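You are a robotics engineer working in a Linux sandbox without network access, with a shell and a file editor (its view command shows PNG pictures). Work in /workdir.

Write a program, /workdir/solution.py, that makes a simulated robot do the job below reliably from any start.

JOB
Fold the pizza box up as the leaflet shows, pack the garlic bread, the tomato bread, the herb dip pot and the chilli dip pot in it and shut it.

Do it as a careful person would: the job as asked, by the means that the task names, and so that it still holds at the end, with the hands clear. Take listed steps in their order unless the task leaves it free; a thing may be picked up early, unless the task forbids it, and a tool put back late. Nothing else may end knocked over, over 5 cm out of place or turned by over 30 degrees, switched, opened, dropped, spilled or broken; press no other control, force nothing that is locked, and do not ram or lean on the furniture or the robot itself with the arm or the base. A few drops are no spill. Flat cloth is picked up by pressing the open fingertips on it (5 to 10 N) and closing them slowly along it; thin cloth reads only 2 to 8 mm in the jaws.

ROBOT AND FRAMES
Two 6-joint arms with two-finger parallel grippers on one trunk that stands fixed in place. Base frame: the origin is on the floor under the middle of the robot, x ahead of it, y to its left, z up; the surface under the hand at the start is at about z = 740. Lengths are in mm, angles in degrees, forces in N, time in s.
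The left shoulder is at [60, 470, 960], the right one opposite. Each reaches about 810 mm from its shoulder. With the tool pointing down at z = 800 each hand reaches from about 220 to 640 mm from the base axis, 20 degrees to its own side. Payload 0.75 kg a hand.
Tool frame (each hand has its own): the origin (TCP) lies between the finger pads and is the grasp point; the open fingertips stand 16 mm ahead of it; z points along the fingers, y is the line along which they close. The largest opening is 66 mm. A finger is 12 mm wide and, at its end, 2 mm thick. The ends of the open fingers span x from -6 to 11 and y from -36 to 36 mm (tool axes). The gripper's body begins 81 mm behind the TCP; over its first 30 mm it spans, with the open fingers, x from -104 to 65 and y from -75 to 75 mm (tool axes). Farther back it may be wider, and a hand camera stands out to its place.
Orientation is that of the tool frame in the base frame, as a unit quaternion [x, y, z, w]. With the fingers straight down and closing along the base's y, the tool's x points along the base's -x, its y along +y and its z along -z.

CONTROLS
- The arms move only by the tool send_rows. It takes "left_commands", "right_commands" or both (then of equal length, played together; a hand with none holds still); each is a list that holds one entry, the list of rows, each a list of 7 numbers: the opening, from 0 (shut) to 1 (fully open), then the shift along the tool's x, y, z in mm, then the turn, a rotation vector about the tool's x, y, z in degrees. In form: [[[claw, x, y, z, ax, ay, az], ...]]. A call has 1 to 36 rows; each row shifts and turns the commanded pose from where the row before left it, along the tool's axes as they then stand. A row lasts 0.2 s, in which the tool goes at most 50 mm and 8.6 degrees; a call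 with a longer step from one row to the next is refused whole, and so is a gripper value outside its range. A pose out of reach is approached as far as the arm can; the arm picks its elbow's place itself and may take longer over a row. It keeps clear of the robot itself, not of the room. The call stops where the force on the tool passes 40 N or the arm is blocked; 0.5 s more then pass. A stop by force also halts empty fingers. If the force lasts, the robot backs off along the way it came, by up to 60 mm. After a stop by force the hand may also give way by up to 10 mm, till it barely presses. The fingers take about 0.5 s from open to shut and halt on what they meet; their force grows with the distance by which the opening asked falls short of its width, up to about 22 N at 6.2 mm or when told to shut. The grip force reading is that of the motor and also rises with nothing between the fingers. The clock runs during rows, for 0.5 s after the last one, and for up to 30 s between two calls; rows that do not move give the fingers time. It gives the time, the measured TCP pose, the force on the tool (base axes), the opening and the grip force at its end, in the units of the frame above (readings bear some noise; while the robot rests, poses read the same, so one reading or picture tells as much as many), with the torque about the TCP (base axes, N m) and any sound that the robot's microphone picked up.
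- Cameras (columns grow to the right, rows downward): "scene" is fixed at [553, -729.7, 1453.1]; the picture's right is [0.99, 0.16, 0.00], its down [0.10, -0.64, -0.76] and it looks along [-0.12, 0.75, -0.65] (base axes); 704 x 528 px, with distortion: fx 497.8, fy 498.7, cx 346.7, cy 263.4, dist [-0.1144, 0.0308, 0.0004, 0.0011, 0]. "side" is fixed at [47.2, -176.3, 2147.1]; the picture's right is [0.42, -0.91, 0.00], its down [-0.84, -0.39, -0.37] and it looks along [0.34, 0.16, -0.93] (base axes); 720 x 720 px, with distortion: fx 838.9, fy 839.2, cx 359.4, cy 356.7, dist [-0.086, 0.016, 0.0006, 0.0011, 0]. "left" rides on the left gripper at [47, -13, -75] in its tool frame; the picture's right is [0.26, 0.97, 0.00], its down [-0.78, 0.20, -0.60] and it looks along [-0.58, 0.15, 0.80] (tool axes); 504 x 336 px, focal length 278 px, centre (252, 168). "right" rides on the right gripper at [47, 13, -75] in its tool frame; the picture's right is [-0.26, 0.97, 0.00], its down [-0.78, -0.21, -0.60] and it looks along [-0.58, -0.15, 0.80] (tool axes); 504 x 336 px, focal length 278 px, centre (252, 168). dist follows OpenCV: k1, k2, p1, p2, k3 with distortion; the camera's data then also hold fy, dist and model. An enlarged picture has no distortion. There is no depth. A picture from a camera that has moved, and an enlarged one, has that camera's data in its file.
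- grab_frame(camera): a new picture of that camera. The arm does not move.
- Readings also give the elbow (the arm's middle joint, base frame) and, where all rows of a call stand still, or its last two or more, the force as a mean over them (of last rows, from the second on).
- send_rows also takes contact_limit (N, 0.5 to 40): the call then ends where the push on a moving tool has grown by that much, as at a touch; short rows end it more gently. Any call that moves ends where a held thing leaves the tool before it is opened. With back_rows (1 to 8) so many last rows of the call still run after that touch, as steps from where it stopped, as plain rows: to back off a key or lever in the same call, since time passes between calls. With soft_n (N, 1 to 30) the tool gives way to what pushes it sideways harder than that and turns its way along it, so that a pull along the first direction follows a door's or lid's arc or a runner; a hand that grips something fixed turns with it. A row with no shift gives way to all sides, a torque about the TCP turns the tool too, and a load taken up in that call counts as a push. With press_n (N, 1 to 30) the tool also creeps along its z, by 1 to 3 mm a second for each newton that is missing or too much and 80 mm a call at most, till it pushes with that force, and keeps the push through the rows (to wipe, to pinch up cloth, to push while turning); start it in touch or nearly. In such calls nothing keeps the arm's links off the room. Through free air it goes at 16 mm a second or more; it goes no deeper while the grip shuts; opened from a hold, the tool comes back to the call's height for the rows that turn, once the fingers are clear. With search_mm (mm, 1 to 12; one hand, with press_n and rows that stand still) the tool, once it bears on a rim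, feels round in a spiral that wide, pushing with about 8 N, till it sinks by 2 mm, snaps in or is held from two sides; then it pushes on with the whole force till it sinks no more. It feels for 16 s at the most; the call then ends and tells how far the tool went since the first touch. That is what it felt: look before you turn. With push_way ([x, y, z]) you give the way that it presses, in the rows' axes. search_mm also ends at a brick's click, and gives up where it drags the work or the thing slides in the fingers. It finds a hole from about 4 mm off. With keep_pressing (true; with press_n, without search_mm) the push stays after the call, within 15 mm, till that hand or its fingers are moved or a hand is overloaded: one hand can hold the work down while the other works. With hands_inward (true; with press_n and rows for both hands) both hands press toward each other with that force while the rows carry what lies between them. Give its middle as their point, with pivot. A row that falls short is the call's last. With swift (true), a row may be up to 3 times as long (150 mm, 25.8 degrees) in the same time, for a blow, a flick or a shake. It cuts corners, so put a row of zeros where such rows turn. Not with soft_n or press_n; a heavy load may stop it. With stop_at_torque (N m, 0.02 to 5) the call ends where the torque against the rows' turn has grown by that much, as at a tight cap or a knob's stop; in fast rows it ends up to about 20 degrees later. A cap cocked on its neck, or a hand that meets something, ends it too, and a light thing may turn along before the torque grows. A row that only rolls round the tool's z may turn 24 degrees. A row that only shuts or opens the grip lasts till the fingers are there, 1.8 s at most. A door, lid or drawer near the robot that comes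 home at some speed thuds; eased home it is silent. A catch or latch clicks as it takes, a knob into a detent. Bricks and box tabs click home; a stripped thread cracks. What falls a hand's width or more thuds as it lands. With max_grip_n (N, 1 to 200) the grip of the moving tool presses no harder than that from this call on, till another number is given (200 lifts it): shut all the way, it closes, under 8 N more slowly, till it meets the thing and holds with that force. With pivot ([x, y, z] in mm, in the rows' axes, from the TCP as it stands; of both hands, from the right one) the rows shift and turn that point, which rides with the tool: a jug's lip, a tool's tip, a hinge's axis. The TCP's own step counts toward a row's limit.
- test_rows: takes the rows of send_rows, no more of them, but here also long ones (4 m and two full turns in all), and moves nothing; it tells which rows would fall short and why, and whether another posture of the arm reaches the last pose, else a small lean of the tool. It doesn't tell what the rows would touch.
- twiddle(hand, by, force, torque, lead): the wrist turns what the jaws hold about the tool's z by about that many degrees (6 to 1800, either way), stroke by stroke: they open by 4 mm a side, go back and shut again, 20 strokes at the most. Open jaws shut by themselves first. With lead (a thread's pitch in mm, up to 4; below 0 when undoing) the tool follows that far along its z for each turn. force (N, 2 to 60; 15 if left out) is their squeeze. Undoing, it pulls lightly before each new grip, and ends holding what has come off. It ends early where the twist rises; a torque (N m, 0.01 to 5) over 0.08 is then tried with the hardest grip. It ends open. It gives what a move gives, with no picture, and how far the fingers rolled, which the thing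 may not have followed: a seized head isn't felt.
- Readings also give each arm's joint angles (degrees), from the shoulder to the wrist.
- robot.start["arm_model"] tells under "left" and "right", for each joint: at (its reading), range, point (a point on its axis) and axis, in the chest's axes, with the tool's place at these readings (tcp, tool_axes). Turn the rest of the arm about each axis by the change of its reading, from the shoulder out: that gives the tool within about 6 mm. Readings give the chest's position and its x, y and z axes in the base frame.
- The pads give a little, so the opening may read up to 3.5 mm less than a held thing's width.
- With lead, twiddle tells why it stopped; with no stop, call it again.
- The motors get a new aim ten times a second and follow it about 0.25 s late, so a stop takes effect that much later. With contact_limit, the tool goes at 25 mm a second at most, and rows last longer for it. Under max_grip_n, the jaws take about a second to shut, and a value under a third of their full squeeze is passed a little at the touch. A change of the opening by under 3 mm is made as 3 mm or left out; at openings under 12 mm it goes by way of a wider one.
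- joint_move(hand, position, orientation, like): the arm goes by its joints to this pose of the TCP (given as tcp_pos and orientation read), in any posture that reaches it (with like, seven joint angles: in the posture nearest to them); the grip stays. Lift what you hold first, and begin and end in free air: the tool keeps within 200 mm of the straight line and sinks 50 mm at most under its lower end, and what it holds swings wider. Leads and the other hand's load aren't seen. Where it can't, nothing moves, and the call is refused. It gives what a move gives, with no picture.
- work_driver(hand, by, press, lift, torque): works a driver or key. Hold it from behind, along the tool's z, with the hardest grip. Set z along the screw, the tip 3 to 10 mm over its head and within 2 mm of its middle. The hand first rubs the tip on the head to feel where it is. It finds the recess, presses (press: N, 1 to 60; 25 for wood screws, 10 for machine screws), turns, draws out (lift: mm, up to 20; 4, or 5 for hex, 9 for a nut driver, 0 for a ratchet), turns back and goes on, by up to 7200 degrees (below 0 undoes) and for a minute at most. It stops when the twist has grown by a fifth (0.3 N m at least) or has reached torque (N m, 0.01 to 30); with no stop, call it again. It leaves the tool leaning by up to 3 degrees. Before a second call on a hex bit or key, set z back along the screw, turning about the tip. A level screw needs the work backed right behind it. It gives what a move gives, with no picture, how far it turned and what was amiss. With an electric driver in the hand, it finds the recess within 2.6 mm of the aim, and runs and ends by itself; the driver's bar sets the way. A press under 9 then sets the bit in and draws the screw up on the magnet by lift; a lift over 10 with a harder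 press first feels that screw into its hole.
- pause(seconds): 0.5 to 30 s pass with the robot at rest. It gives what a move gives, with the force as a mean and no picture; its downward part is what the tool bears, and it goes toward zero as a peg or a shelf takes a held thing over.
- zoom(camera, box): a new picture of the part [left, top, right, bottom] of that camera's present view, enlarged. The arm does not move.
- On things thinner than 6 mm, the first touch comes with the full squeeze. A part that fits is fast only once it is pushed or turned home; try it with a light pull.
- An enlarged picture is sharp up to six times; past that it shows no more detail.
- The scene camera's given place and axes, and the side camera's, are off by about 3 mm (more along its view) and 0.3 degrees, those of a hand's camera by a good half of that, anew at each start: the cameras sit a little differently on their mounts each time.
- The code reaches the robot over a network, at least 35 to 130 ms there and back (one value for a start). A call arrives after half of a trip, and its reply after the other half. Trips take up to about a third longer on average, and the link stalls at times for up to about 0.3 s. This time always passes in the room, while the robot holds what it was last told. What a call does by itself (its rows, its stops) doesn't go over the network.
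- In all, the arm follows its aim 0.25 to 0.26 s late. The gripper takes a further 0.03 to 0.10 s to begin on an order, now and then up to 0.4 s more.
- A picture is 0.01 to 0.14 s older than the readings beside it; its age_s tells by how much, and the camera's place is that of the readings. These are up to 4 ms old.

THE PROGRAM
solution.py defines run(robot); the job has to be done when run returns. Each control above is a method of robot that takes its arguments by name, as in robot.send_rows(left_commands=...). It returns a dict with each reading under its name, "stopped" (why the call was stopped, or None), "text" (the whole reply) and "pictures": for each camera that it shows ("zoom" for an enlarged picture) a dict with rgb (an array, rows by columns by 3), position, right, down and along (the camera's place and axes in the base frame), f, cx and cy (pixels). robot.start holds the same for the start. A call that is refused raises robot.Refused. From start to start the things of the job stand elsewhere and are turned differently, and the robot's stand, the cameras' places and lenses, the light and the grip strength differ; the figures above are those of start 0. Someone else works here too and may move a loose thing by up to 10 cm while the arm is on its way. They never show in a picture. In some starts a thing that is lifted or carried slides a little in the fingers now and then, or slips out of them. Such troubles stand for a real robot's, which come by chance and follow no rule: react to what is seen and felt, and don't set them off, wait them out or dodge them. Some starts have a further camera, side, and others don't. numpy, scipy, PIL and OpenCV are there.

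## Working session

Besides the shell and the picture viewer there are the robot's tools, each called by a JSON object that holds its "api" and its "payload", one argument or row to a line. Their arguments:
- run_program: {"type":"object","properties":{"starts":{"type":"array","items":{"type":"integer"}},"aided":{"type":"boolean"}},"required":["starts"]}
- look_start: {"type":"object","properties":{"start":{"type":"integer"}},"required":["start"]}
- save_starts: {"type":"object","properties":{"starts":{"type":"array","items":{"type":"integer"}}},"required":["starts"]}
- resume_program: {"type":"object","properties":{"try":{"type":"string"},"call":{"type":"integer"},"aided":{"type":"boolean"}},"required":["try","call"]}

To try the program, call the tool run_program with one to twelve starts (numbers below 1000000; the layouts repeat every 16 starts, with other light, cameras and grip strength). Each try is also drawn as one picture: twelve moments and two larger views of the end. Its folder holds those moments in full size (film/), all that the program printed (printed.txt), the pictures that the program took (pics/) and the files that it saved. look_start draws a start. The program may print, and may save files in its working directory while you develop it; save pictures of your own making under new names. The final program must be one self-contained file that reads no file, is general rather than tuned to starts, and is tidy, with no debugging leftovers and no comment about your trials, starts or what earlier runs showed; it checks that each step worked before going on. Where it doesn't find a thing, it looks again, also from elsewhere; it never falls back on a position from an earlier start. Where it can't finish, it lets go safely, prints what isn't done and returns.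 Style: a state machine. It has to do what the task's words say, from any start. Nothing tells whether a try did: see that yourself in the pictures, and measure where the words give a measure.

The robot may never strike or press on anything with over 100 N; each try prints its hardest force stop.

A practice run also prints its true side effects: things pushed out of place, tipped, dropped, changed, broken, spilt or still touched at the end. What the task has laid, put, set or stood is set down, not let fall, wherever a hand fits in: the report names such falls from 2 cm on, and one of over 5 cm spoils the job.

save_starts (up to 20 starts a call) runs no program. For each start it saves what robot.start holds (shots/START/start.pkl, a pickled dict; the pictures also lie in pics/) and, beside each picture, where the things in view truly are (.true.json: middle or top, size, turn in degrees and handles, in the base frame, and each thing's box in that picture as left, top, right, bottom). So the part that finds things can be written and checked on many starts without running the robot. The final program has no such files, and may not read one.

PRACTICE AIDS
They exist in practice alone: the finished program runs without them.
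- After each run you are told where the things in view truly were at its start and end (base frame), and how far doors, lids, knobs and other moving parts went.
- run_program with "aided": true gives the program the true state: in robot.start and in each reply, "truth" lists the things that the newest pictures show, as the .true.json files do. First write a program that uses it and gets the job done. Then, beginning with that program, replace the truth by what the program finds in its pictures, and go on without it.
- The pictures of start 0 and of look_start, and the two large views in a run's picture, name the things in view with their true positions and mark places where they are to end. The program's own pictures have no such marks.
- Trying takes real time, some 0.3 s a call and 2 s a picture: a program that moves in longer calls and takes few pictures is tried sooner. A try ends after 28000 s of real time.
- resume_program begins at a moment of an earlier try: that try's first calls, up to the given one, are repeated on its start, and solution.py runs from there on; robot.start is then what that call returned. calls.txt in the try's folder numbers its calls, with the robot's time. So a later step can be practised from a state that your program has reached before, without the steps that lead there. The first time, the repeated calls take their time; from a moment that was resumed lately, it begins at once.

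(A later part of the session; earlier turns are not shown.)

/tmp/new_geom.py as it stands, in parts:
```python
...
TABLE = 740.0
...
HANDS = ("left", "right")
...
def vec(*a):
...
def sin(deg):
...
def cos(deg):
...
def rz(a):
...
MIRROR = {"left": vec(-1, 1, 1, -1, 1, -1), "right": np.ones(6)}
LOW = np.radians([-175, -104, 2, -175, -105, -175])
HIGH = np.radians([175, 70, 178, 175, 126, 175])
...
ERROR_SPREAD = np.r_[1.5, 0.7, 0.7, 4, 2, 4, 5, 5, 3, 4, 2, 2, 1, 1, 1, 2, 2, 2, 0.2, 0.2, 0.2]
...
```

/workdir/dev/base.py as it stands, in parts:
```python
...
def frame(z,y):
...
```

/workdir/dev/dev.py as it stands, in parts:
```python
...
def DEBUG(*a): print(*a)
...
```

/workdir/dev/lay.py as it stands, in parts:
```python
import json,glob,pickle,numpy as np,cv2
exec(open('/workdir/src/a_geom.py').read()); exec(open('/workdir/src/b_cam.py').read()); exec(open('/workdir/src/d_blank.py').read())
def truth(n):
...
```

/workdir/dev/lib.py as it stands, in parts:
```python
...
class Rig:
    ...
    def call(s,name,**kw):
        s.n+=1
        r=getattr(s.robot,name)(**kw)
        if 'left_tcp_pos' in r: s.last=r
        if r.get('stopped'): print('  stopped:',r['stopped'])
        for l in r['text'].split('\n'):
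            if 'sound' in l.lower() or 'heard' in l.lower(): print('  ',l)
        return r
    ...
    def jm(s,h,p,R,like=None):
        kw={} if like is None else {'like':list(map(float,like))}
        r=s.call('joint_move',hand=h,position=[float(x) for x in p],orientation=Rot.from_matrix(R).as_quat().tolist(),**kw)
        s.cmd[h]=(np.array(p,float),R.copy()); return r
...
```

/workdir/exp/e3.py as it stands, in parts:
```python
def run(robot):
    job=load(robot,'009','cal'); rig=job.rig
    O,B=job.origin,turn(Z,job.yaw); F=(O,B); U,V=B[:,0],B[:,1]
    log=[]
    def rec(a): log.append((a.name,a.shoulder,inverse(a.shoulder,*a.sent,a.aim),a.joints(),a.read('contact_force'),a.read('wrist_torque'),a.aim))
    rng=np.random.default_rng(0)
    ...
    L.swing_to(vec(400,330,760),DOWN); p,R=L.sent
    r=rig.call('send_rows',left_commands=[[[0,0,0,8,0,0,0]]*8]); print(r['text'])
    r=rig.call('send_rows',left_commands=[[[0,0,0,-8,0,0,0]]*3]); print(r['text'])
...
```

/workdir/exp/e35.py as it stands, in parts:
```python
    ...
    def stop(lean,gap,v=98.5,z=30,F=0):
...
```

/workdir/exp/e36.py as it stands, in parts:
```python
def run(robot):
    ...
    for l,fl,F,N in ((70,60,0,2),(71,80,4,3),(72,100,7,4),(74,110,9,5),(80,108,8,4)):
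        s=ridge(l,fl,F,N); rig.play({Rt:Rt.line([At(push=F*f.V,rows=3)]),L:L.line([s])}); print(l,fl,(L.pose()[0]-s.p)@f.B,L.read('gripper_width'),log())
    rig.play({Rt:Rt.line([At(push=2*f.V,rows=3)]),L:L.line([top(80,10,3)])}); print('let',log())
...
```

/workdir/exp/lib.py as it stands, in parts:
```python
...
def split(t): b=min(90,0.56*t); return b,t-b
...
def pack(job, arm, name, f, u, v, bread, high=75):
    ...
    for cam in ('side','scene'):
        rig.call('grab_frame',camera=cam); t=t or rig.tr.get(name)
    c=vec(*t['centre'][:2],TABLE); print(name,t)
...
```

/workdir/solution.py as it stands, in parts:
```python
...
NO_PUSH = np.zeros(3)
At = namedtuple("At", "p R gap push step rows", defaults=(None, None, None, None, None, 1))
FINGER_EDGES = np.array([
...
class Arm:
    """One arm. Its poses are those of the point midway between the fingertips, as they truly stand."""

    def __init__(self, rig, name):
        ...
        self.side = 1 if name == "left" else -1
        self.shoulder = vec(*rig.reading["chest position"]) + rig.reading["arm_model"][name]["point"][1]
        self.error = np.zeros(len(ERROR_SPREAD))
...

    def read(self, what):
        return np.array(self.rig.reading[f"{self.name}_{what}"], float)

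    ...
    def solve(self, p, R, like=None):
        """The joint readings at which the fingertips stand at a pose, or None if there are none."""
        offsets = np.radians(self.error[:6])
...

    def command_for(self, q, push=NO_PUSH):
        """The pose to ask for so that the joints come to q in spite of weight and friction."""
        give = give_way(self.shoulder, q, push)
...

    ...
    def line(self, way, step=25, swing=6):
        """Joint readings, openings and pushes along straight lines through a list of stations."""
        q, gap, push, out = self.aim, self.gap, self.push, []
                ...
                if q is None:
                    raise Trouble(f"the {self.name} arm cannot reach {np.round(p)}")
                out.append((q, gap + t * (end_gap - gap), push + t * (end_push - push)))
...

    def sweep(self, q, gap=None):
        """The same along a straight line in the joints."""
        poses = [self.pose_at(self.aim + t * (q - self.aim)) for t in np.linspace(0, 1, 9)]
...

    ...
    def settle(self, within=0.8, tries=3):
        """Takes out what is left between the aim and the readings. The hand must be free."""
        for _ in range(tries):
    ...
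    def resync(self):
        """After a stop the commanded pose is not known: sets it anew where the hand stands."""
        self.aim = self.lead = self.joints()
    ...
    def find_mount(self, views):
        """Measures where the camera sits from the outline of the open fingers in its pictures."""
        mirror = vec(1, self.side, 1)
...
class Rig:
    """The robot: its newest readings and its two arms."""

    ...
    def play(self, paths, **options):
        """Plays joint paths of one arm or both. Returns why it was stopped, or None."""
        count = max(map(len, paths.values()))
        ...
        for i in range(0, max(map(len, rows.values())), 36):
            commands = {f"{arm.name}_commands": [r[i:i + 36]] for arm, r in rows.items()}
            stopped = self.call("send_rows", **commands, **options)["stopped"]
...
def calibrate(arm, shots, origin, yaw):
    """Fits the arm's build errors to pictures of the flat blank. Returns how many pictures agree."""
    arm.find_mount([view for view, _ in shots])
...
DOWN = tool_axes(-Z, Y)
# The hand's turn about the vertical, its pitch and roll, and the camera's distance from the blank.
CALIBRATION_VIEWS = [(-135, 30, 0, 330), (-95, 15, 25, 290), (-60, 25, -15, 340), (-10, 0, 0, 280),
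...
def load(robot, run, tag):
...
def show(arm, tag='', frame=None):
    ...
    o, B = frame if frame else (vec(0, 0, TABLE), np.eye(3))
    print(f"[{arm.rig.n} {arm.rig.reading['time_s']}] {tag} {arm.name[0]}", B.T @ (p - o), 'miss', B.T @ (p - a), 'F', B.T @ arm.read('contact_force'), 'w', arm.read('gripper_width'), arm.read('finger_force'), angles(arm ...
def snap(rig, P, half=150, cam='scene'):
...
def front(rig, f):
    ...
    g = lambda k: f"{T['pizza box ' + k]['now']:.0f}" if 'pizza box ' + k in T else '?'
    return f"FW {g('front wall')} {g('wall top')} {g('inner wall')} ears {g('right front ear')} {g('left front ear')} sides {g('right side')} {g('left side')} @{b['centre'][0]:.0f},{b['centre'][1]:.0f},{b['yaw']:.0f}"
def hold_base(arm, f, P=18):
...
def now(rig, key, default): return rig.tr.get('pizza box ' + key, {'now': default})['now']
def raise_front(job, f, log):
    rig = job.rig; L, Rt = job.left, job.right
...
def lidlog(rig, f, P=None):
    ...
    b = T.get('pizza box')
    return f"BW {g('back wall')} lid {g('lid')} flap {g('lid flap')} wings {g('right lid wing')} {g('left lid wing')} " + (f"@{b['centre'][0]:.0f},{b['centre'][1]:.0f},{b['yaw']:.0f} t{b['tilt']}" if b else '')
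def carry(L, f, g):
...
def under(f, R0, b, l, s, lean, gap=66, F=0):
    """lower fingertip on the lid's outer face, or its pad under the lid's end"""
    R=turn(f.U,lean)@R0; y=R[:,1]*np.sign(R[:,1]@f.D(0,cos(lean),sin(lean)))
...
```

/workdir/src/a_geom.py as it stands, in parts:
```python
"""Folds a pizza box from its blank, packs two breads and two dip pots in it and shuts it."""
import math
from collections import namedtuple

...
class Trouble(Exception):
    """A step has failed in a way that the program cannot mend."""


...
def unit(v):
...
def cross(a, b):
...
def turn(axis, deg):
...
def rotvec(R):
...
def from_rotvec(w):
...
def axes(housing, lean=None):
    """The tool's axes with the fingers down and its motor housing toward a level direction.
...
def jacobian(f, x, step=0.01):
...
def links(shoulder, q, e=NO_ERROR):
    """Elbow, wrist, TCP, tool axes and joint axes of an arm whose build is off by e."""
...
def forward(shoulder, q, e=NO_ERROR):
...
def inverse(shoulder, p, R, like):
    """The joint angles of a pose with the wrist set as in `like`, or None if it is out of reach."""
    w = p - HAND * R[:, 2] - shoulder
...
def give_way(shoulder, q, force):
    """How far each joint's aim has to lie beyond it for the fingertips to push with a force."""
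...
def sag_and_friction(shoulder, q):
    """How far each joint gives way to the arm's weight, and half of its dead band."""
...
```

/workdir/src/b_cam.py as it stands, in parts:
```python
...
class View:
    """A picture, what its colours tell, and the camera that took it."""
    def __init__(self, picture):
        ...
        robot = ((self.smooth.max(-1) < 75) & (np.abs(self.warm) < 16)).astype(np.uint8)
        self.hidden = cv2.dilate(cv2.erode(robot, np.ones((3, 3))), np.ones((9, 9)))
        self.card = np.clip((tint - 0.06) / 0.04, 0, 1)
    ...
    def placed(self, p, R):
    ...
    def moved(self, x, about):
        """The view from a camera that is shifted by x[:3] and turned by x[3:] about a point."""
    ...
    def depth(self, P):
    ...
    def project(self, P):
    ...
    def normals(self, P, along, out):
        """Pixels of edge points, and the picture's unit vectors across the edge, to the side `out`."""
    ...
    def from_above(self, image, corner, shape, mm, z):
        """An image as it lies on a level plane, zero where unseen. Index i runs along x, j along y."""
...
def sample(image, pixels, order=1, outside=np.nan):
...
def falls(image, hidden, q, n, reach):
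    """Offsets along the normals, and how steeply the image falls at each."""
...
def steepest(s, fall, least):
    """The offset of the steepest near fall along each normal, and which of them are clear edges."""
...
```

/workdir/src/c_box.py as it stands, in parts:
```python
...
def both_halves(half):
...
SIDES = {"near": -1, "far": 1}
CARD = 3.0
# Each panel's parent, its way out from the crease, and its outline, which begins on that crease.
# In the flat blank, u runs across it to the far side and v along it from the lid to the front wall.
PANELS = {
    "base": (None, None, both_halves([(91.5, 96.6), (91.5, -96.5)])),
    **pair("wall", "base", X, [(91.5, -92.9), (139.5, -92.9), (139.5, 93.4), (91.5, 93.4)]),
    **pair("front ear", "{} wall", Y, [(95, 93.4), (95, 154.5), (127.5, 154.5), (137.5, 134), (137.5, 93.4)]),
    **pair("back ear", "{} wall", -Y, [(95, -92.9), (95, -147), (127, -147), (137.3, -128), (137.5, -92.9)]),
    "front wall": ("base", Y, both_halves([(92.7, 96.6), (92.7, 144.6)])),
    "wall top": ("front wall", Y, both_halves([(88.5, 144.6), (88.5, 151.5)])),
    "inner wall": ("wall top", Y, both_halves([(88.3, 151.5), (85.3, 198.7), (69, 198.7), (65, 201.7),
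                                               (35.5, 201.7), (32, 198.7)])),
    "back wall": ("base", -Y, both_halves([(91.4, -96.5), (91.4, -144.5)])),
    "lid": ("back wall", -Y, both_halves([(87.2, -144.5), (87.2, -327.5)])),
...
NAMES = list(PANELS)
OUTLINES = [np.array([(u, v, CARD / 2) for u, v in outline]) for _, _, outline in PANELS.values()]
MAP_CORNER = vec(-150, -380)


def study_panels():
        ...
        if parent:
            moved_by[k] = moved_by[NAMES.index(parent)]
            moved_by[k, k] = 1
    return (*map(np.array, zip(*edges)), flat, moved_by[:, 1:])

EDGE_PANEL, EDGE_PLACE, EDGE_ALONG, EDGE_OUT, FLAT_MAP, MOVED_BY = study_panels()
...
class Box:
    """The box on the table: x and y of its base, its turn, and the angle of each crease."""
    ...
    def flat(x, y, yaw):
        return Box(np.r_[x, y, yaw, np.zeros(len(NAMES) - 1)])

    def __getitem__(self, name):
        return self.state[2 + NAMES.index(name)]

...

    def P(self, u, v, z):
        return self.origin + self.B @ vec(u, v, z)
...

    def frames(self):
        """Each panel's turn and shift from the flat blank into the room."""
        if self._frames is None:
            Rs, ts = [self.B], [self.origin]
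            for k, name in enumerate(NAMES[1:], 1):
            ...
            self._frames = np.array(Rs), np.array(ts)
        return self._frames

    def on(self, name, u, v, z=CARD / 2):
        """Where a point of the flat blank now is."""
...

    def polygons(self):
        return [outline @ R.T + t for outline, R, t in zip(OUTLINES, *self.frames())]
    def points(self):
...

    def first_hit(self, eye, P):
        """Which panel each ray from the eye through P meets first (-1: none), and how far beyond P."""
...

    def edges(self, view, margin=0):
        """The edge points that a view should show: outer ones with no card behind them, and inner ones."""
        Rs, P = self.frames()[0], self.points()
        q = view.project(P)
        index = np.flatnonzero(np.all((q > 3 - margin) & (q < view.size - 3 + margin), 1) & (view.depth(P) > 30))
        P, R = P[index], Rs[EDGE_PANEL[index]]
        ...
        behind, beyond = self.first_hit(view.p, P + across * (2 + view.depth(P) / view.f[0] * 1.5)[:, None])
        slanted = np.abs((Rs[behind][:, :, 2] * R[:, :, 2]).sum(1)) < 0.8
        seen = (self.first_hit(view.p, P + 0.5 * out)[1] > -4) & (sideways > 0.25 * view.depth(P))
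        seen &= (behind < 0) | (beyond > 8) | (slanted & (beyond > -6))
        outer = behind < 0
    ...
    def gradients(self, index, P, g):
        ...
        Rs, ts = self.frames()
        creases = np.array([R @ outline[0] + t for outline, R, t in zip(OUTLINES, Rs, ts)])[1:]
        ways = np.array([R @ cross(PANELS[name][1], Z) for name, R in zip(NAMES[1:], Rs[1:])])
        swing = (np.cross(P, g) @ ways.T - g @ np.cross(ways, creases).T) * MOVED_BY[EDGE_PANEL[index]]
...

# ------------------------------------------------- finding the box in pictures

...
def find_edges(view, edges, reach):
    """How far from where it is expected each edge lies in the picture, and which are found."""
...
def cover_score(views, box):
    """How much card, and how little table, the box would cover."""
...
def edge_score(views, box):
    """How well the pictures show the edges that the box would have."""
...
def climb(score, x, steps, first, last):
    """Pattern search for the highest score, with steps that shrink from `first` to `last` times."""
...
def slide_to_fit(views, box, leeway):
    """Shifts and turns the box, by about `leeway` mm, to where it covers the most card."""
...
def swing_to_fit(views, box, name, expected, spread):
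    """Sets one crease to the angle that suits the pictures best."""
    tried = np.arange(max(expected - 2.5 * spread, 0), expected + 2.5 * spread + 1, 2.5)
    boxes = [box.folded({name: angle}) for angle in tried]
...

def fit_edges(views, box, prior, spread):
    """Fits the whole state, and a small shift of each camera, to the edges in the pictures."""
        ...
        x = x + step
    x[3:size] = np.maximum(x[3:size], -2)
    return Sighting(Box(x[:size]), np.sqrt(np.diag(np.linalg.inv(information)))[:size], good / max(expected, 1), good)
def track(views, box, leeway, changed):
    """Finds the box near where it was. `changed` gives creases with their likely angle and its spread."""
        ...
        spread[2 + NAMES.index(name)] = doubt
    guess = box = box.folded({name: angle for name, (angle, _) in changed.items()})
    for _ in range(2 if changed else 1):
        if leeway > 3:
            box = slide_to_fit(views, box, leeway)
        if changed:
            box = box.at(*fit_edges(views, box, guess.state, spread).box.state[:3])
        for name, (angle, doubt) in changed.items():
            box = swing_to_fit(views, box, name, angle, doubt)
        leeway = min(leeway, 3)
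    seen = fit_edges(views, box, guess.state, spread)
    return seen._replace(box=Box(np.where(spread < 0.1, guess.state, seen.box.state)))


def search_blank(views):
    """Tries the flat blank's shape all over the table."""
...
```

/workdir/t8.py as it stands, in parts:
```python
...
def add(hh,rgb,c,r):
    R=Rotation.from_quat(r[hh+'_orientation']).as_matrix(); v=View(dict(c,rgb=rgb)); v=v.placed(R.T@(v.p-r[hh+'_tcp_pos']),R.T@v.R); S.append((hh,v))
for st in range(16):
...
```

View /tmp/a.png

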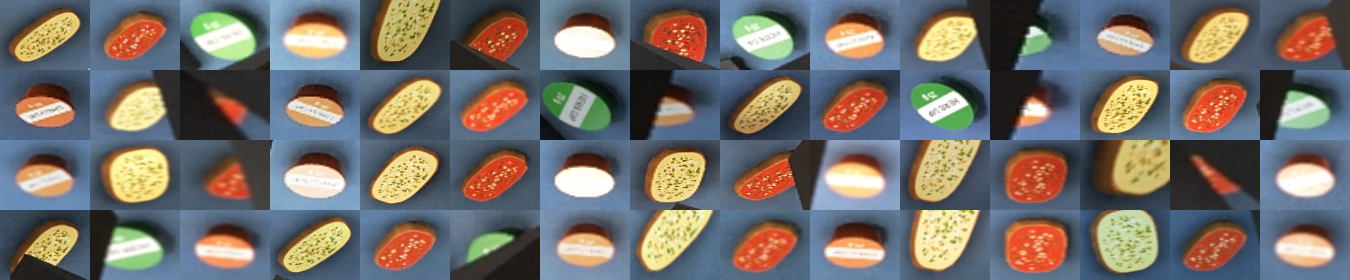

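```bash
cd /workdir && python3 - <<'E'
s=open('/workdir/src/c_box.py').read()
def rep(a,b,n=1):
    global s
    assert s.count(a)>=1,a
    s=s.replace(a,b)
rep('''# Each panel's parent, its way out from the crease, and its outline, which begins on that crease.
''','''# Each panel's parent, its way out from the crease, and its outline, which begins on that crease.
# Base and back wall both have their angle taken from the table, as the base can tip about their crease.
''')
rep('''"base": (None, None, both_halves([(91.5, 96.6), (91.5, -96.5)])),''','''"base": ("", Y, both_halves([(91.5, -96.5), (91.5, 96.6)])),''')
rep('''"back wall": ("base", -Y,''','''"back wall": ("", -Y,''')
rep('''            moved_by[k] = moved_by[NAMES.index(parent)]
            moved_by[k, k] = 1
    return (*map(np.array, zip(*edges)), flat, moved_by[:, 1:])''','''            moved_by[k] = moved_by[NAMES.index(parent)]
        moved_by[k, k] = 1
    return (*map(np.array, zip(*edges)), flat, moved_by)''')
rep("np.zeros(len(NAMES) - 1)","np.zeros(len(NAMES))")
rep("2 + NAMES.index(name)","3 + NAMES.index(name)")
rep(s[s.index("            Rs, ts = [self.B], [self.origin]"):s.index("        return self._frames")],'''            frames = {"": (self.B, self.origin)}
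            for (name, (parent, out, _)), outline, angle in zip(PANELS.items(), OUTLINES, self.state[3:]):
                R, t = frames[parent]
                folded = R @ turn(cross(out, Z), angle)
                frames[name] = folded, t + (R - folded) @ outline[0]
            self._frames = [np.array([frames[name][i] for name in NAMES]) for i in (0, 1)]
''')
rep('''zip(OUTLINES, Rs, ts)])[1:]''','''zip(OUTLINES, Rs, ts)])''')
rep("zip(NAMES[1:], Rs[1:])","zip(NAMES, Rs)")
rep(s[s.index("    def P(self, u, v, z):"):s.index("    def frames(self):")],'''    def place(self, stations):
        """Takes stations from the box's frame (u, v, height) into the room."""
        return [s._replace(p=None if s.p is None else self.origin + self.B @ s.p,
                           R=None if s.R is None else self.B @ s.R,
                           push=None if s.push is None else self.B @ s.push) for s in stations]

    def P(self, u, v, z):
        return self.origin + self.B @ vec(u, v, z)

''')
rep(s[s.index("    def on(self, name"):s.index("    def polygons(self)")],'')
rep('''        slanted = np.abs((Rs[behind][:, :, 2] * R[:, :, 2]).sum(1)) < 0.8
''','''        normal = Rs[behind][:, :, 2]
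        slanted = np.abs((normal * R[:, :, 2]).sum(1)) < 0.8
        apart = np.abs(((P - ts[behind]) * normal).sum(1) - CARD / 2) > 4
''')
rep("(behind < 0) | (beyond > 8) | (slanted & (beyond > -6))","(behind < 0) | (apart & (beyond > 0)) | (slanted & (beyond > -6))")
rep("Rs, P = self.frames()[0], self.points()","(Rs, ts), P = self.frames(), self.points()")
rep("def edges(self, view, margin=0):","def edges(self, view):")
rep("(q > 3 - margin) & (q < view.size - 3 + margin)","(q > 3) & (q < view.size - 3)")
rep(s[s.index("    tried = np.arange(max(expected"):s.index("def fit_edges")],'''    tried = np.arange(0, expected + 2.5 * spread + 1, 3.0)
    boxes = [box.folded({name: angle}) for angle in tried]
    scores = [cover_score(views, b) + edge_score(views, b) for b in boxes]
    return boxes[np.argmax(scores - 25 * np.minimum(((tried - expected) / spread)**2, 6))]


''')
rep(s[s.index("    guess = box = box.folded("):s.index("def search_blank")],'''    guess = box = box.folded({name: angle for name, (angle, _) in changed.items()})
    if leeway > 3:
        box = slide_to_fit(views, box, leeway)
    for _ in range(min(len(changed), 2)):
        box = box.at(*fit_edges(views, box, np.r_[guess.state[:3], box.state[3:]], spread).box.state[:3])
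        for name, (angle, doubt) in changed.items():
            box = swing_to_fit(views, box, name, angle, doubt)
    if changed:
        box = slide_to_fit(views, box, 3)
    seen = fit_edges(views, box, np.r_[guess.state[:3], box.state[3:]], spread)
    return seen._replace(box=Box(np.where(spread < 0.1, guess.state, seen.box.state)))


''')
open('/workdir/src/c_box.py','w').write(s)
s=open('/workdir/src/b_cam.py').read()
rep("cv2.dilate(cv2.erode(robot, np.ones((3, 3))), np.ones((9, 9)))","cv2.dilate(cv2.erode(robot, np.ones((5, 5))), np.ones((11, 11)))")
open('/workdir/src/b_cam.py','w').write(s)
E
cat > src/d_room.py <<'E'
# ------------------------------------------------------ the things to be packed

# Length, width and height, and the place in the box.
THINGS = {"garlic bread": (vec(89, 48, 20), (35, 28)), "tomato bread": (vec(89, 48, 20), (-35, 28)),
          "herb dip pot": (vec(53, 53, 22), (35, -49)), "chilli dip pot": (vec(53, 53, 22), (-35, -49))}


class Thing(namedtuple("Thing", "name x y yaw score")):
    """A bread or a pot where it was seen. A bread's length lies along `yaw`."""

    @property
    def is_bread(self):
        return "bread" in self.name

    @property
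    def p(self):
        return vec(self.x, self.y, TABLE)

    def ring(self, z, scale=1.0):
        a = np.linspace(0, 2 * math.pi, 28, endpoint=False)
        round_ = np.column_stack([np.cos(a), np.sin(a), 0 * a])
        shape = np.sign(round_) * np.abs(round_)**(0.75 if self.is_bread else 1) * THINGS[self.name][0] / 2
        return self.p + z * Z + scale * shape @ rz(math.radians(self.yaw)).T


def strange(view, box):
    """Up to 1 where a picture shows something that is neither table nor card, -1 on those, 0 on the robot."""
    chroma = np.log((view.smooth[..., ::2] + 8) / (view.smooth[..., 1:2] + 8))
    coloured = np.maximum(view.card, (chroma < -0.12).all(-1))
    pale = np.clip((view.smooth.min(-1) - 130) / 60, 0, 1)
    result = np.maximum(coloured, 0.7 * pale) * (1 - view.table) - view.table
    on_box = cv2.dilate(view.mask(box.polygons()), np.ones((5, 5))) > 0
    if (on_box & (view.card > 0.5)).sum() > 200:
        plain = on_box & (view.card > 0.5)
        off = chroma - np.median(chroma[plain], 0)
        deeper, other = off @ [0.8, -0.6], off @ [0.6, 0.8]
        lit = view.light > np.median(view.light[plain]) - 0.25
        odd = np.maximum(np.maximum(np.abs(other) / 0.09, -deeper / 0.18), deeper / np.where(lit, 0.16, 0.4))
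        result = np.where(on_box, np.clip(3 * (odd - 1), -1, 1) * (1 - view.table) * (1 - view.hidden), result)
    return result.astype(np.float32)


def search_thing(views, box, name, around, reach, taken):
    """The best match for a thing's shape within `reach` of a place, other than the things `taken`."""
    mm, n = 3.0, int(reach / 3) + 24
    corner, shape = around[:2] - n * mm, (2 * n + 1, 2 * n + 1)
    maps = [strange(view, box) for view in views]
    tops = np.array([view.from_above(m, corner, shape, mm, TABLE + 20) for view, m in zip(views, maps)])
    evidence = (tops.sum(0) / np.maximum(np.abs(tops).sum(0), 0.7)).astype(np.float32)
    places = corner + mm * np.indices(shape).transpose(1, 2, 0)
    allowed = np.linalg.norm(places - around[:2], axis=-1) <= reach
    for other in taken:
        allowed &= np.linalg.norm(places - other.p[:2], axis=-1) > 42
    best = Thing(name, *around[:2], 0, -1)
    for yaw in range(0, 180, 10) if best.is_bread else [0]:
        inner = np.zeros((47, 47), np.uint8)
        cv2.fillPoly(inner, [np.round(Thing(name, 0, 0, yaw, 0).ring(0)[:, 1::-1] / mm + 23).astype(np.int32)], 1)
        rim = cv2.dilate(inner, cv2.getStructuringElement(cv2.MORPH_ELLIPSE, (11, 11))) - inner
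        kernel = (inner / inner.sum() - rim / rim.sum()).astype(np.float32) / 2
        score = np.where(allowed, cv2.filter2D(evidence, -1, kernel, borderType=cv2.BORDER_CONSTANT), -1)
        at = np.unravel_index(np.argmax(score), shape)
        if score[at] > best.score:
            best = Thing(name, *places[at], yaw, score[at])

    def covered(x):
        thing, total = best._replace(x=x[0], y=x[1], yaw=x[2]), 0
        body = np.r_[thing.ring(THINGS[name][0][2], 0.97), thing.ring(2, 0.97 if thing.is_bread else 0.82)]
        for view, m in zip(views, maps):
            if view.depth(body).min() > 20:
                mask = np.zeros(m.shape, np.uint8)
                cv2.fillConvexPoly(mask, cv2.convexHull(((view.project(body) - 0.5) * 16).astype(np.int32)), 1, shift=4)
                total += m[mask > 0].sum()
        return total - 0.5 * ((x - best[1:4])**2).sum()

    return Thing(name, *climb(covered, vec(*best[1:4]), [X, Y, 2 * Z][:2 + best.is_bread], 4, 0.5), best.score)


def redness(views, thing):
    """How much more red than green the top of a thing looks."""
    values = []
    for view in views:
        q = view.project(np.concatenate([thing.ring(20, scale) for scale in (0.3, 0.55, 0.8)]))
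        red, green = (sample(view.smooth[..., c], q) + 8 for c in (0, 1))
        values += np.log(red / green)[(sample(view.hidden, q, 0, 1) == 0) & (sample(view.table, q) < 0.5)].tolist()
    return np.mean(values) if values else 0.0


# ------------------------------------------------------------------ the room

class Room:
    """What stands in the hands' way. A place is free once the table has been seen through it."""

    CORNER, SHAPE, CELL = vec(100, -700, TABLE), (80, 140, 42), 10.0

    def __init__(self):
        self.x, self.y, self.z = self.CORNER[:, None, None, None] + self.CELL * np.indices(self.SHAPE)
        self.free = np.zeros(self.SHAPE, bool)
        self.blue = np.zeros(self.SHAPE[:2], bool)
        self.things = {}
        self.edge = None
        self.set_solid((self.x > 590 + 0.35 * (self.z - TABLE)) | ((self.z < TABLE + 160) & (self.y < -340)))

    def set_solid(self, solid):
        robot = (self.x < 185) & (self.z < 905)
        self.distance = distance_transform_edt(~(solid | robot)) * self.CELL - self.CELL / 2

    def carve(self, view, box):
        through = cv2.erode(np.maximum(view.table, view.card * view.mask(box.polygons())), np.ones((3, 3)))
        self.blue |= view.from_above(view.table, self.CORNER, self.SHAPE[:2], self.CELL, TABLE) > 0.9
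        for k, z in enumerate(self.z[0, 0]):
            if z < view.p[2] - 30:
                self.free[..., k] |= view.from_above(through, self.CORNER, self.SHAPE[:2], self.CELL, z) > 0.9

    def build(self):
        """What is not free and stands on the table is solid. It may lean away from the robot."""
        rows = self.blue.sum(0) > 8
        self.edge = np.percentile(self.x[self.blue.argmax(0), 0, 0][rows], 25) - self.CELL / 2
        floor = ~self.free[..., 0] & (self.x[..., 0] > self.edge + 25)
        for thing in self.things.values():
            floor &= np.hypot(self.x[..., 0] - thing.x, self.y[..., 0] - thing.y) > THINGS[thing.name][0][0] / 2 + 28
        solid = np.zeros(self.SHAPE, bool)
        solid[..., 0] = cv2.morphologyEx(floor.astype(np.uint8), cv2.MORPH_OPEN, np.ones((3, 3)))
        for k in range(1, self.SHAPE[2]):
            solid[..., k] = ~self.free[..., k] & (solid[..., k - 1] | np.roll(solid[..., k - 1], k % 2, 0))
        self.set_solid(solid)

    def clearance(self, P, radii=0.0, but=None):
        """The least distance of some balls from what stands in the room, but for one of the things."""
        least = (map_coordinates(self.distance, ((P - self.CORNER) / self.CELL).T, order=1, mode="nearest") - radii).min()
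        for thing in self.things.values():
            if thing.name != but and np.abs(P - thing.p).max(1).min() < 130:
                least = min(least, (cdist(P, thing.ring(12, 0.8)).min(1) - radii).min() - 8)
        return least


E
cat > src/e_arm.py <<'E'
# ---------------------------------------------------------------------- arms

OPEN = 66.0
TIP = vec(3, 0, 14)
NO_PUSH = np.zeros(3)
# A station: place, axes, opening, push, and the longest step and the fewest rows on the way there.
At = namedtuple("At", "p R gap push step rows", defaults=(None, None, None, None, None, 1))
FINGER_EDGES = np.array([
    [(7.2, -33.5, 18.53), (-3.77, -33.5, 19.04), Y], [(8.81, 33.5, 14.93), (-1.34, 33.5, 14.91), -Y],
    [(-3.94, -33.6, 16.75), (-9.79, -35, -5.29), Y], [(-1.85, 33.6, 13.43), (-8.19, 35, -6.59), -Y],
    [(5.89, -35.5, 21.54), (11.73, -42, -1.56), X], [(9.28, 34, 13.21), (16.03, 38, -11.88), X]])
# The hand as balls (place from the fingertips, radius): first the shut fingers, then the body.
HAND_BALLS = np.array([(0, s * y, z, r) for s in (1, -1) for y, z, r in ((2, -4, 5), (4, -20, 9), (7, -42, 15), (9, -68, 22))]
                      + [(2, -55, -104, 24), (2, 0, -104, 25), (2, 55, -104, 24), (47, 0, -100, 27),
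                         (-50, 0, -135, 27), (-97, 0, -135, 29), (0, 0, -150, 35), (0, 0, -205, 40)], float)
FINGERS = 8
RADII = np.r_[HAND_BALLS[:, 3], [36] * 5]


class Arm:
    """One arm. Its poses are those of the point midway between the fingertips, as they truly stand."""

    def __init__(self, rig, name):
        self.rig, self.name = rig, name
        self.side = 1 if name == "left" else -1
        self.shoulder = vec(*rig.reading["chest position"]) + rig.reading["arm_model"][name]["point"][1]
        self.error = np.zeros(len(ERROR_SPREAD))
        self.mount = np.zeros(3)
        self.aim = self.lead = self.joints()
        self.sent = self.read_pose()
        self.heading, self.trim = np.zeros(6), np.zeros(6)
        self.gap, self.push = OPEN, NO_PUSH

    def read(self, what):
        return np.array(self.rig.reading[f"{self.name}_{what}"], float)

    def width(self):
        return float(self.read("gripper_width"))

    def read_pose(self):
        return self.read("tcp_pos"), Rotation.from_quat(self.read("orientation")).as_matrix()

    def joints(self):
        rough = np.radians(np.delete(self.read("joint angles"), 2)) * MIRROR[self.name]
        fine = inverse(self.shoulder, *self.read_pose(), rough)
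        return fine if fine is not None and np.abs(fine - rough).max() < 0.02 else rough

    def pose_at(self, q):
        p, R = forward(self.shoulder, q, self.error)
        return p + R @ TIP, R

    def pose(self):
        return self.pose_at(self.joints())

    def aimed(self):
        return self.pose_at(self.aim)

    def balls(self, q, gap):
        """The middles of the balls that stand for hand and forearm."""
        elbow, wrist, tcp, R, _ = links(self.shoulder, q, self.error)
        hand = HAND_BALLS[:, :3] + TIP
        hand[:FINGERS, 1] += np.sign(hand[:FINGERS, 1]) * gap / 2
        return np.r_[tcp + hand @ R.T, wrist + np.outer([0.2, 0.4, 0.6, 0.8, 1], elbow - wrist)]

    def solve(self, p, R, like=None, rounds=3):
        """The joint readings at which the fingertips stand at a pose, or None if there are none."""
        offsets = np.radians(self.error[:6])
        q = vec(0, 0, 0, 0, 1, 0) if like is None else like
        tcp, flange = p - R @ TIP, R @ from_rotvec(self.error[18:]).T
        for i in range(rounds):
            tcp = tcp + p - self.pose_at(q)[0] if i else tcp
            q = inverse(self.shoulder, tcp, flange, q + offsets)
            if q is None:
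                return None
            q = q - offsets
        return q if np.all(q > LOW + 0.03) and np.all(q < HIGH - 0.03) else None

    def command_for(self, q, push=NO_PUSH):
        """The pose to ask for so that the joints come to q in spite of weight and friction."""
        give = give_way(self.shoulder, q, push)
        lead = q + give
        self.heading = np.where(np.abs(lead - self.lead) > 2e-4, np.sign(lead - self.lead), self.heading)
        self.heading[1:3] = np.where(np.abs(give) > 0.003, np.sign(give), self.heading)[1:3]
        self.aim, self.lead, self.push = q, lead, push
        sag, friction = sag_and_friction(self.shoulder, q)
        return forward(self.shoulder, lead - sag + friction * self.heading + self.trim)

    def rows_to(self, q, gap, push):
        p, R = self.command_for(q, push)
        p0, R0 = self.sent
        w = rotvec(R0.T @ R)
        n = int(max(np.linalg.norm(p - p0) / 49, np.linalg.norm(w) / 8.5)) + 1
        self.sent, self.gap = (p, R), gap
        return [[float(np.clip(gap / OPEN, 0, 1)), *((R0 @ from_rotvec(w * i / n)).T @ (p - p0) / n).tolist(),
                 *(w / n).tolist()] for i in range(n)]

    def line(self, way, step=25, start=None):
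        """Joint readings, openings and pushes along straight lines through a list of stations."""
        (q, gap, push), path = start or (self.aim, self.gap, self.push), []
        p0, R0 = self.pose_at(q)
        for station in way:
            p, R, end_gap, end_push = (old if new is None else new for old, new in zip((p0, R0, gap, push), station))
            w = rotvec(R0.T @ R)
            n = int(max(np.linalg.norm(p - p0) / (station.step or step), np.linalg.norm(w) / 6,
                        np.linalg.norm(end_push - push) / 8, station.rows - 1)) + 1
            for t in np.arange(1, n + 1) / n:
                q = self.solve(p0 + t * (p - p0), R0 @ from_rotvec(t * w), q)
                if q is None:
                    raise Trouble(f"the {self.name} arm cannot reach {np.round(p)}")
                path.append((q, gap + t * (end_gap - gap), push + t * (end_push - push)))
            p0, R0, gap, push = p, R, end_gap, end_push
        return path

    def sweep(self, start, q, gap, pace=1.0):
        """The same along a straight line in the joints."""
        poses = [self.pose_at(start + t * (q - start)) for t in np.linspace(0, 1, 9)]
        length = sum(max(np.linalg.norm(b[0] - a[0]) / 36, np.linalg.norm(rotvec(a[1].T @ b[1])) / 7)
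                     for a, b in zip(poses, poses[1:]))
        n = int(length / pace) + 2
        return [(start + t * (q - start), gap, NO_PUSH) for t in np.arange(1, n + 1) / n]

    def move(self, *way, step=25, **options):
        self.rig.play({self: self.line(way, step)}, **options)

    def grip(self, gap, rows=1, **options):
        self.rig.play({self: [(self.aim, gap, self.push)] * rows}, **options)

    def leave(self, gap=None, up=60, **options):
        """Stops pushing, sets the opening and goes straight up."""
        self.move(At(gap=gap, push=NO_PUSH, rows=3), At(self.aimed()[0] + up * Z), **options)

    def settle(self, within=0.8):
        """Takes out what is left between the aim and the readings. The hand must be free."""
        for _ in range(3):
            miss = self.aim - self.joints()
            if np.linalg.norm(self.pose()[0] - self.aimed()[0]) < within:
                break
            matters = np.abs(miss) > np.radians([0.04, 0.04, 0.06, 0.12, 0.12, 0.5])
            self.heading = np.where(matters, np.sign(miss), self.heading)
            self.trim = np.clip(self.trim + 0.8 * miss * matters, -0.012, 0.012)
            self.grip(self.gap)

    def resync(self):
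        """After a stop the commanded pose is not known: sets it anew where the hand stands."""
        self.aim = self.lead = self.joints()
        self.heading, self.trim = np.zeros(6), np.zeros(6)
        self.sent = p, R = self.command_for(self.aim)
        try:
            self.rig.call("joint_move", hand=self.name, position=p.tolist(),
                          orientation=Rotation.from_matrix(R).as_quat().tolist(),
                          like=np.insert(np.degrees(self.aim * MIRROR[self.name]), 2, 0).tolist())
        except self.rig.robot.Refused:
            self.sent = self.read_pose()

    def shot(self):
        """A picture from the hand's camera, with the camera's place in the tool's frame, and the joints."""
        view = View(self.rig.call("grab_frame", camera=self.name)["pictures"][self.name])
        p, R = self.read_pose()
        view.doubt = vec(0.4, 0.4, 1.2)
        return view.placed(R.T @ (view.p - p), R.T @ view.R), self.joints()

    def in_room(self, view, q):
        p, R = forward(self.shoulder, q, self.error)
        return view.placed(p + R @ (view.p + self.mount), R @ view.R)

    def view(self):
        return self.in_room(*self.shot())

    def find_mount(self, views):
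        """Measures where the camera sits from the outline of the open fingers in its pictures."""
        mirror = vec(1, self.side, 1)
        t = np.linspace(0.12, 0.88, 10)[:, None]
        P = np.concatenate([a + t * (b - a) for a, b, _ in FINGER_EDGES]) * mirror
        along = np.repeat([unit(b - a) for a, b, _ in FINGER_EDGES], len(t), 0) * mirror
        out = np.repeat(FINGER_EDGES[:, 2], len(t), 0) * mirror
        bright = np.percentile([v.rgb.max(-1) for v in views], 70, axis=0).astype(np.float32)
        dark = -cv2.GaussianBlur(bright, (0, 0), 0.7)
        view = views[0].placed(np.mean([v.p for v in views], 0), views[0].R)
        x = np.zeros(3)
        for reach in (18, 10, 5, 3):
            q, n = view.placed(view.p + x, view.R).normals(P, along, out)
            offset, found = steepest(*falls(dark, np.zeros(dark.shape), q, n, reach), 15)
            hits = q + offset[:, None] * n
            for _ in range(4):
                r, J = jacobian(lambda x: ((view.placed(view.p + x, view.R).project(P) - hits) * n).sum(1), x)
                w = found / (1 + (4 * r / reach)**2)
                x = x - np.linalg.solve(J.T @ (J * w[:, None]) + 0.05 * np.eye(3), J.T @ (w * r))
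        self.mount = x

    def calibrate(self, shots, blank):
        """Fits the arm's build errors to pictures of the flat blank. Returns how many pictures agree."""
        self.find_mount([view for view, _ in shots])
        for reaches, spread in (((45, 32, 22, 14, 8, 5, 3), (12, 5)), ((20, 12, 6, 3), (8, 2.5)), ((6, 3, 3), (6, 1.5))):
            sightings = []
            for view, q in shots:
                tcp, R = forward(self.shoulder, q, self.error)
                x, information, count = fit_camera(self.in_room(view, q), blank, tcp, reaches, spread)
                if count > 28:
                    doubt = np.linalg.inv(information + 1e-4 * np.eye(6)) + np.diag(np.repeat([0.35, 0.1], 3)**2)
                    weight = np.linalg.cholesky(np.linalg.inv(doubt)).T
                    sightings.append((q, tcp + x[:3], from_rotvec(x[3:]) @ R, weight))
            if not sightings:
                return 0

            def misfit(e):
                poses = [forward(self.shoulder, q, e) for q, *_ in sightings]
                return np.concatenate([weight @ np.r_[p - tcp, rotvec(R @ seen.T)]
                                       for (p, R), (_, tcp, seen, weight) in zip(poses, sightings)] + [e / ERROR_SPREAD])

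            fit = least_squares(misfit, self.error, loss="soft_l1", max_nfev=25)
            self.error = fit.x
        misses = np.linalg.norm(fit.fun[:6 * len(sightings)].reshape(-1, 6), axis=1)
        DEBUG(self.name, "calib", misses, self.error, self.mount)
        return int((misses < 5).sum())


def fit_camera(view, box, about, reaches, spread):
    """Shifts and turns a camera about a point till the box's outline fits its picture.

    Returns the correction, its information matrix and how many edge points fit."""
    x, prior = np.zeros(6), np.diag(1 / np.repeat(spread, 3)**2)
    for reach in reaches:
        seen = view.moved(x, about)
        edges = box.edges(seen)
        offset, found = find_edges(seen, edges, reach)
        found &= edges.outer
        P, n, hits = edges.P[found], edges.n[found], (edges.q + offset[:, None] * edges.n)[found]
        for _ in range(4):
            r, J = jacobian(lambda x: ((view.moved(x, about).project(P) - hits) * n).sum(1), x)
            w = 1 / (1 + (6 * r / reach)**2)**2 / (0.17 * reach)**2
            information = J.T @ (J * w[:, None])
            x = x - np.linalg.solve(information + prior, J.T @ (w * r) + prior @ x)
    return x, information, int((np.abs(r) < 0.8).sum())


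class Rig:
    """The robot: its newest readings and its two arms."""

    def __init__(self, robot):
        self.robot, self.reading = robot, robot.start
        self.clicks = 0
        self.left, self.right = self.arms = [Arm(self, name) for name in HANDS]

    def call(self, control, **arguments):
        reply = getattr(self.robot, control)(**arguments)
        if "left_tcp_pos" in reply:
            self.reading = reply
        self.clicks += sum(line.count("click") for line in reply["text"].split("\n") if line.startswith("heard"))
        return reply

    def wait(self, seconds):
        self.call("pause", seconds=seconds)

    def play(self, paths, **options):
        """Plays joint paths of one arm or both."""
        rows = {arm: [] for arm in paths}
        for i in range(max(map(len, paths.values()))):
            parts = {arm: arm.rows_to(*path[min(i, len(path) - 1)]) for arm, path in paths.items()}
            for arm, part in parts.items():
                rows[arm] += part + [[part[-1][0]] + [0.0] * 6] * (max(map(len, parts.values())) - len(part))
        for i in range(0, max(map(len, rows.values())), 36):
            commands = {f"{arm.name}_commands": [r[i:i + 36]] for arm, r in rows.items()}
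            stopped = self.call("send_rows", **commands, **options)["stopped"]
            if stopped:
                for arm in self.arms:
                    arm.gap = arm.gap if arm.gap == 0 else arm.width()
                    arm.resync()
                raise Trouble(f"the move was stopped: {stopped}")


E
```

```text
(no output)
```

```bash
cd /workdir && python3 - <<'E'
s=open('/workdir/src/c_box.py').read()
def rep(a,b):
    global s
    assert s.count(a)>=1,a
    s=s.replace(a,b)
rep('''    def first_hit(self''','''    def surface(self):
        """The points of the outlines, and some across the lid."""
        P = self.points()
        lid = P[EDGE_PANEL == NAMES.index("lid")][::4]
        return np.concatenate([P[::2]] + [lid.mean(0) + k * (lid - lid.mean(0)) for k in (0.25, 0.62)])

    def first_hit(self''')
rep("np.arange(0, expected + 2.5 * spread + 1, 3.0)","np.arange(LEAST_ANGLE[NAMES.index(name)], expected + 2.5 * spread + 1, 3.0)")
rep("np.maximum(x[3:size], -2)","np.maximum(x[3:size], LEAST_ANGLE)")
rep("MAP_CORNER = vec(-150, -380)\n","LEAST_ANGLE = vec(*(-30 if name == \"lid\" else 0 for name in NAMES))\nMAP_CORNER = vec(-150, -380)\n")
rep('''def search_blank(views):''','''def search_near(views, box):
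    """Tries the box as it is folded at all places and turns not too far from where it was."""
    tried = [box.state[:3] + (x, y, yaw) for x in range(-120, 121, 20) for y in range(-120, 121, 20)
             for yaw in range(-30, 31, 10)]
    return box.at(*max(tried, key=lambda x: cover_score(views, box.at(*x))))


def search_blank(views):''')
open('/workdir/src/c_box.py','w').write(s)
s=open('/workdir/src/e_arm.py').read()
rep("FINGERS = 8\nRADII = np.r_[HAND_BALLS[:, 3], [36] * 5]","FINGERS = 8\nRADII = np.r_[HAND_BALLS[:, 3], [36] * 5]")
open('/workdir/src/e_arm.py','w').write(s)
E
cat > src/f_work.py <<'E'
# ------------------------------------------------- planning, looking and holding

# A move that one arm may make in several postures. `options` lists (cost, posture), `way(posture, box)`
# gives its stations in the room, and the balls from index `shun` on have to keep clear of the box.
Move = namedtuple("Move", "arm options way shun but", defaults=(FINGERS, None))
Choice = namedtuple("Choice", "score room posture")
Hold = namedtuple("Hold", "hand spot gap force options")
NO_CHOICE = Choice(-np.inf, -1, None)
TOUCHING = len(RADII) - 1


def across(out, leans=(0, 8, 16, 24, 32)):
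    """Postures that close along `out`, with the wrist leaning to either side."""
    return [(0.6 * abs(lean), turn(out, lean) @ axes(s * cross(out, Z)))
            for s in (1, -1) for lean in sorted({*leans, *(-x for x in leans)})]


def on_box(arm, options, way, shun=FINGERS):
    """A move whose stations are given in the box's frame."""
    return Move(arm, options, lambda posture, box: box.place(way(posture)), shun)


def corner_lift(R):
    """How much higher than its lowest corner the middle of a leaning fingertip is."""
    return 5.5 * abs(R[2, 0]) * Z


HOLDS = {
    "lid's end": Hold("right", vec(0, -300, 3), 50, 20, [(0.3 * lean + 6 * (s > 0), axes(s * Y, -lean * Y))
                                                         for s in (1, -1) for lean in (10, 20, 30)]),
    "front": Hold("left", vec(0, 170, 3), 50, 20, [(0, axes(s * Y, 15 * Y)) for s in (1, -1)]),
    "floor from behind": Hold("right", vec(0, -55, 2), 12, 18, [(0.3 * t, turn(Y, -t) @ axes(-Y, -lean * Y))
                                                                for lean in (25, 32, 39) for t in (0, 10, 20)]),
    "floor from the front": Hold("left", vec(0, -60, 3.5), 0, 20, [(c, turn(X, -38) @ R) for c, R in across(Y, (0, 8))]),
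    "lid": Hold("left", vec(0, -155, 0), 10, 18, [(0.3 * abs(lean - 40), axes(-Y, lean * Y)) for lean in (35, 40, 45)]),
}


class Worker:
    """What the robot knows of box and room, and the moves that all steps of the job share."""

    def __init__(self, robot):
        self.rig = Rig(robot)
        self.left, self.right = self.rig.arms
        self.scene = View(robot.start["pictures"]["scene"])
        self.room = Room()
        self.box = None
        self.unsure = {}
        self.holding = None
        self.locked = False

    def other(self, arm):
        return self.right if arm is self.left else self.left

    def go(self, arm, *way, **options):
        arm.move(*self.box.place(way), **options)

    # Planning

    def obstacles(self, arm, box, with_other=True):
        other = self.other(arm)
        return None if box is None else box.surface(), other.balls(other.aim, other.gap) if with_other else None

    def clearance(self, arm, q, gap, obstacles, shun=0, but=None):
        """The least distance of an arm from table, room, box and other arm."""
        balls, (surface, others) = arm.balls(q, gap), obstacles
        least = min(self.room.clearance(balls, RADII, but), (balls[:, 2] - RADII - TABLE)[FINGERS:].min())
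        if surface is not None:
            least = min(least, (cdist(balls[shun:], surface).min(1) - RADII[shun:]).min())
        if others is not None:
            least = min(least, (cdist(balls, others) - RADII - RADII[:, None]).min())
        return least

    def choose(self, move, box, with_other=True):
        """The posture that leaves the most room, in the joints and around the arm, for its cost."""
        best, obstacles = NO_CHOICE, self.obstacles(move.arm, box, with_other)
        for cost, posture in sorted(move.options, key=lambda option: option[0]):
            q, room = None, 22
            for station in move.way(posture, box):
                if room <= max(best.score + cost, 0):
                    break
                q = move.arm.solve(station.p, station.R, q, rounds=2)
                if q is None:
                    room = -1
                    break
                room = min(room, np.degrees(min((q - LOW).min(), (HIGH - q).min(), q[4] - 0.09, 0.8 * (q[2] - 0.4))))
                gap = OPEN if station.gap is None else station.gap
                room = min(room, self.clearance(move.arm, q, gap, obstacles, move.shun, move.but) + 3)
            if room > max(best.score + cost, 0):
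                best = Choice(room - cost, room, posture)
        return best

    def posture_for(self, move):
        choice = self.choose(move, self.box)
        if choice is NO_CHOICE:
            raise Trouble(f"the {move.arm.name} arm has no room for its move")
        DEBUG("   posture", move.arm.name, round(choice.room), round(choice.room - choice.score))
        return choice.posture

    def swing(self, arm, goal, lowest=85):
        """Goes up, across and down to a station in the room, high enough to clear everything."""
        obstacles, best = self.obstacles(arm, self.box), (-np.inf, None)
        gap = arm.gap if goal.gap is None else goal.gap
        for via, height in [(via, height) for via in (False, True) for height in range(lowest, 300, 45)]:
            ends = [self.above(arm, *arm.aimed(), height, arm.aim), self.above(arm, goal.p, goal.R, height, None)]
            if ends[0] is None or ends[1] is None:
                continue
            stops = [ends[0][1], *([self.home_joints(arm)] if via else []), ends[1][1]]
            room = min(min(self.clearance(arm, q, gap, obstacles), arm.pose_at(q)[0][2] - TABLE - 25)
                       for a, b in zip(stops, stops[1:]) for q, _, _ in arm.sweep(a, b, gap, 1.3))
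            if room > best[0]:
                best = (room, ends[0][0], stops)
            if room > 14:
                break
        room, top, stops = best
        DEBUG(*(["   swing", arm.name, room] if room < 14 else []))
        if room < -4:
            raise Trouble(f"the {arm.name} arm has no free way to {np.round(goal.p)}")
        path = arm.line([At(top, push=NO_PUSH)])
        for a, b in zip([path[-1][0], *stops[1:]], stops[1:]):
            path += arm.sweep(a, b, gap)
        arm.trim = np.zeros(6)
        self.rig.play({arm: path + arm.line([At(goal.p)], start=path[-1])})

    @staticmethod
    def above(arm, p, R, height, like):
        """A place that the arm can reach at that height, over p if it can, and its joints there."""
        p = vec(p[0], p[1], max(p[2], TABLE + height))
        for back in range(0, 61, 12):
            place = p + back * unit((arm.shoulder - p) * [1, 1, 0])
            q = arm.solve(place, R, like)
            if q is not None and (q[2] > 0.35 or like is not None):
                return place, q
        return None

    @staticmethod
    def home_joints(arm):
        return arm.solve(vec(310, 440 * arm.side, TABLE + 260), axes(X))

    def park(self, arm):
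        if np.abs(arm.aim - self.home_joints(arm)).max() > 0.05:
            self.swing(arm, At(*arm.pose_at(self.home_joints(arm)), OPEN), 130)

    def arrange(self, moves, inset):
        """Moves the box, if need be, to where the moves can be made, `inset` from the table's edge or more."""
        def rate(box):
            choices = []
            for move in moves:
                choices.append(self.choose(move, box, with_other=False))
                if choices[-1] is NO_CHOICE:
                    break
            return min(c.room for c in choices), sum(min(c.room, 14) - 0.3 * (c.room - c.score) for c in choices)

        nearest = max(self.room.edge + inset, 385)
        for attempt in range(3):
            here = self.box
            room, score = rate(here) if here.origin[0] > nearest - 8 and abs(here.yaw) < 7 else (-1, -np.inf)
            if room > (6 if attempt == 0 else 2):
                return
            places = [here.at(x, y, 0) for x in nearest + vec(0, 20, 45) for y in range(50, 250, 15)]
            rated = [(rate(box)[1] - 0.02 * np.linalg.norm(box.origin - here.origin), box)
                     for box in places if self.can_slide(box)]
            gain, goal = max(rated + [(score + 2, here)], key=lambda pair: pair[0])
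            if gain == -np.inf:
                raise Trouble("there is no place for the box that suits the next move")
            if goal is here:
                return
            self.slide_box(goal)

    def can_slide(self, goal):
        """Whether the box, on its way there, keeps clear of what else is on the table."""
        rooms = [self.room.clearance(Box(self.box.state + t * (goal.state - self.box.state)).surface())
                 for t in (0, 0.33, 0.67, 1)]
        return min(rooms[1:3]) > min(rooms[0] - 2, 5) and rooms[3] > 8

    def slide_box(self, goal):
        """Drags the box by its floor or, once it is locked, takes it along by its front wall."""
        DEBUG("slide", self.box.state[:3], "to", goal.state[:3])
        arm, spot, gap = (self.left, vec(0, 93, 27), 30) if self.locked else (self.left, vec(0, 20, CARD), 56)

        def station(R):
            return At(spot + corner_lift(R), R, gap)

        self.release()
        self.park(self.right)
        move = Move(arm, across(Y) if self.locked else across(X) + across(Y),
                    lambda R, box: box.place([station(R)]) + goal.place([station(R)]))
        R = self.hover(move)
        start, end = move.way(R, self.box)
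        if self.locked:
            arm.move(start)
            self.pinch(arm, "the front wall", 5)
            arm.move(end._replace(gap=0), step=10)
            arm.settle(2)
        else:
            arm.move(At(start.p + 6 * Z), start._replace(step=3), At(push=-10 * Z))
            arm.move(end._replace(push=4 * unit(end.p - start.p) - 10 * Z, rows=8), At(push=-10 * Z), step=7)
        self.box = goal
        arm.leave(gap)
        self.inspect(arm, 25)

    # Looking

    def look(self, arm, leeway=4):
        """Brings the box up to date from a picture of a hand's camera."""
        seen = track([arm.view()], self.box, leeway, self.unsure)
        DEBUG_LOOK(self, arm, seen, leeway)
        if seen.count / max(seen.share, 0.01) < 15 and leeway < 10:
            return
        if seen.share < 0.65:
            raise Trouble("the box does not look as expected")
        self.box, self.unsure = seen.box, {}

    def face(self, arm, target, heading, distance=290):
        """Brings a hand's camera to look down at a place in the room, along a level heading if it can."""
        def way(posture, box):
            spin, lean, farther = posture
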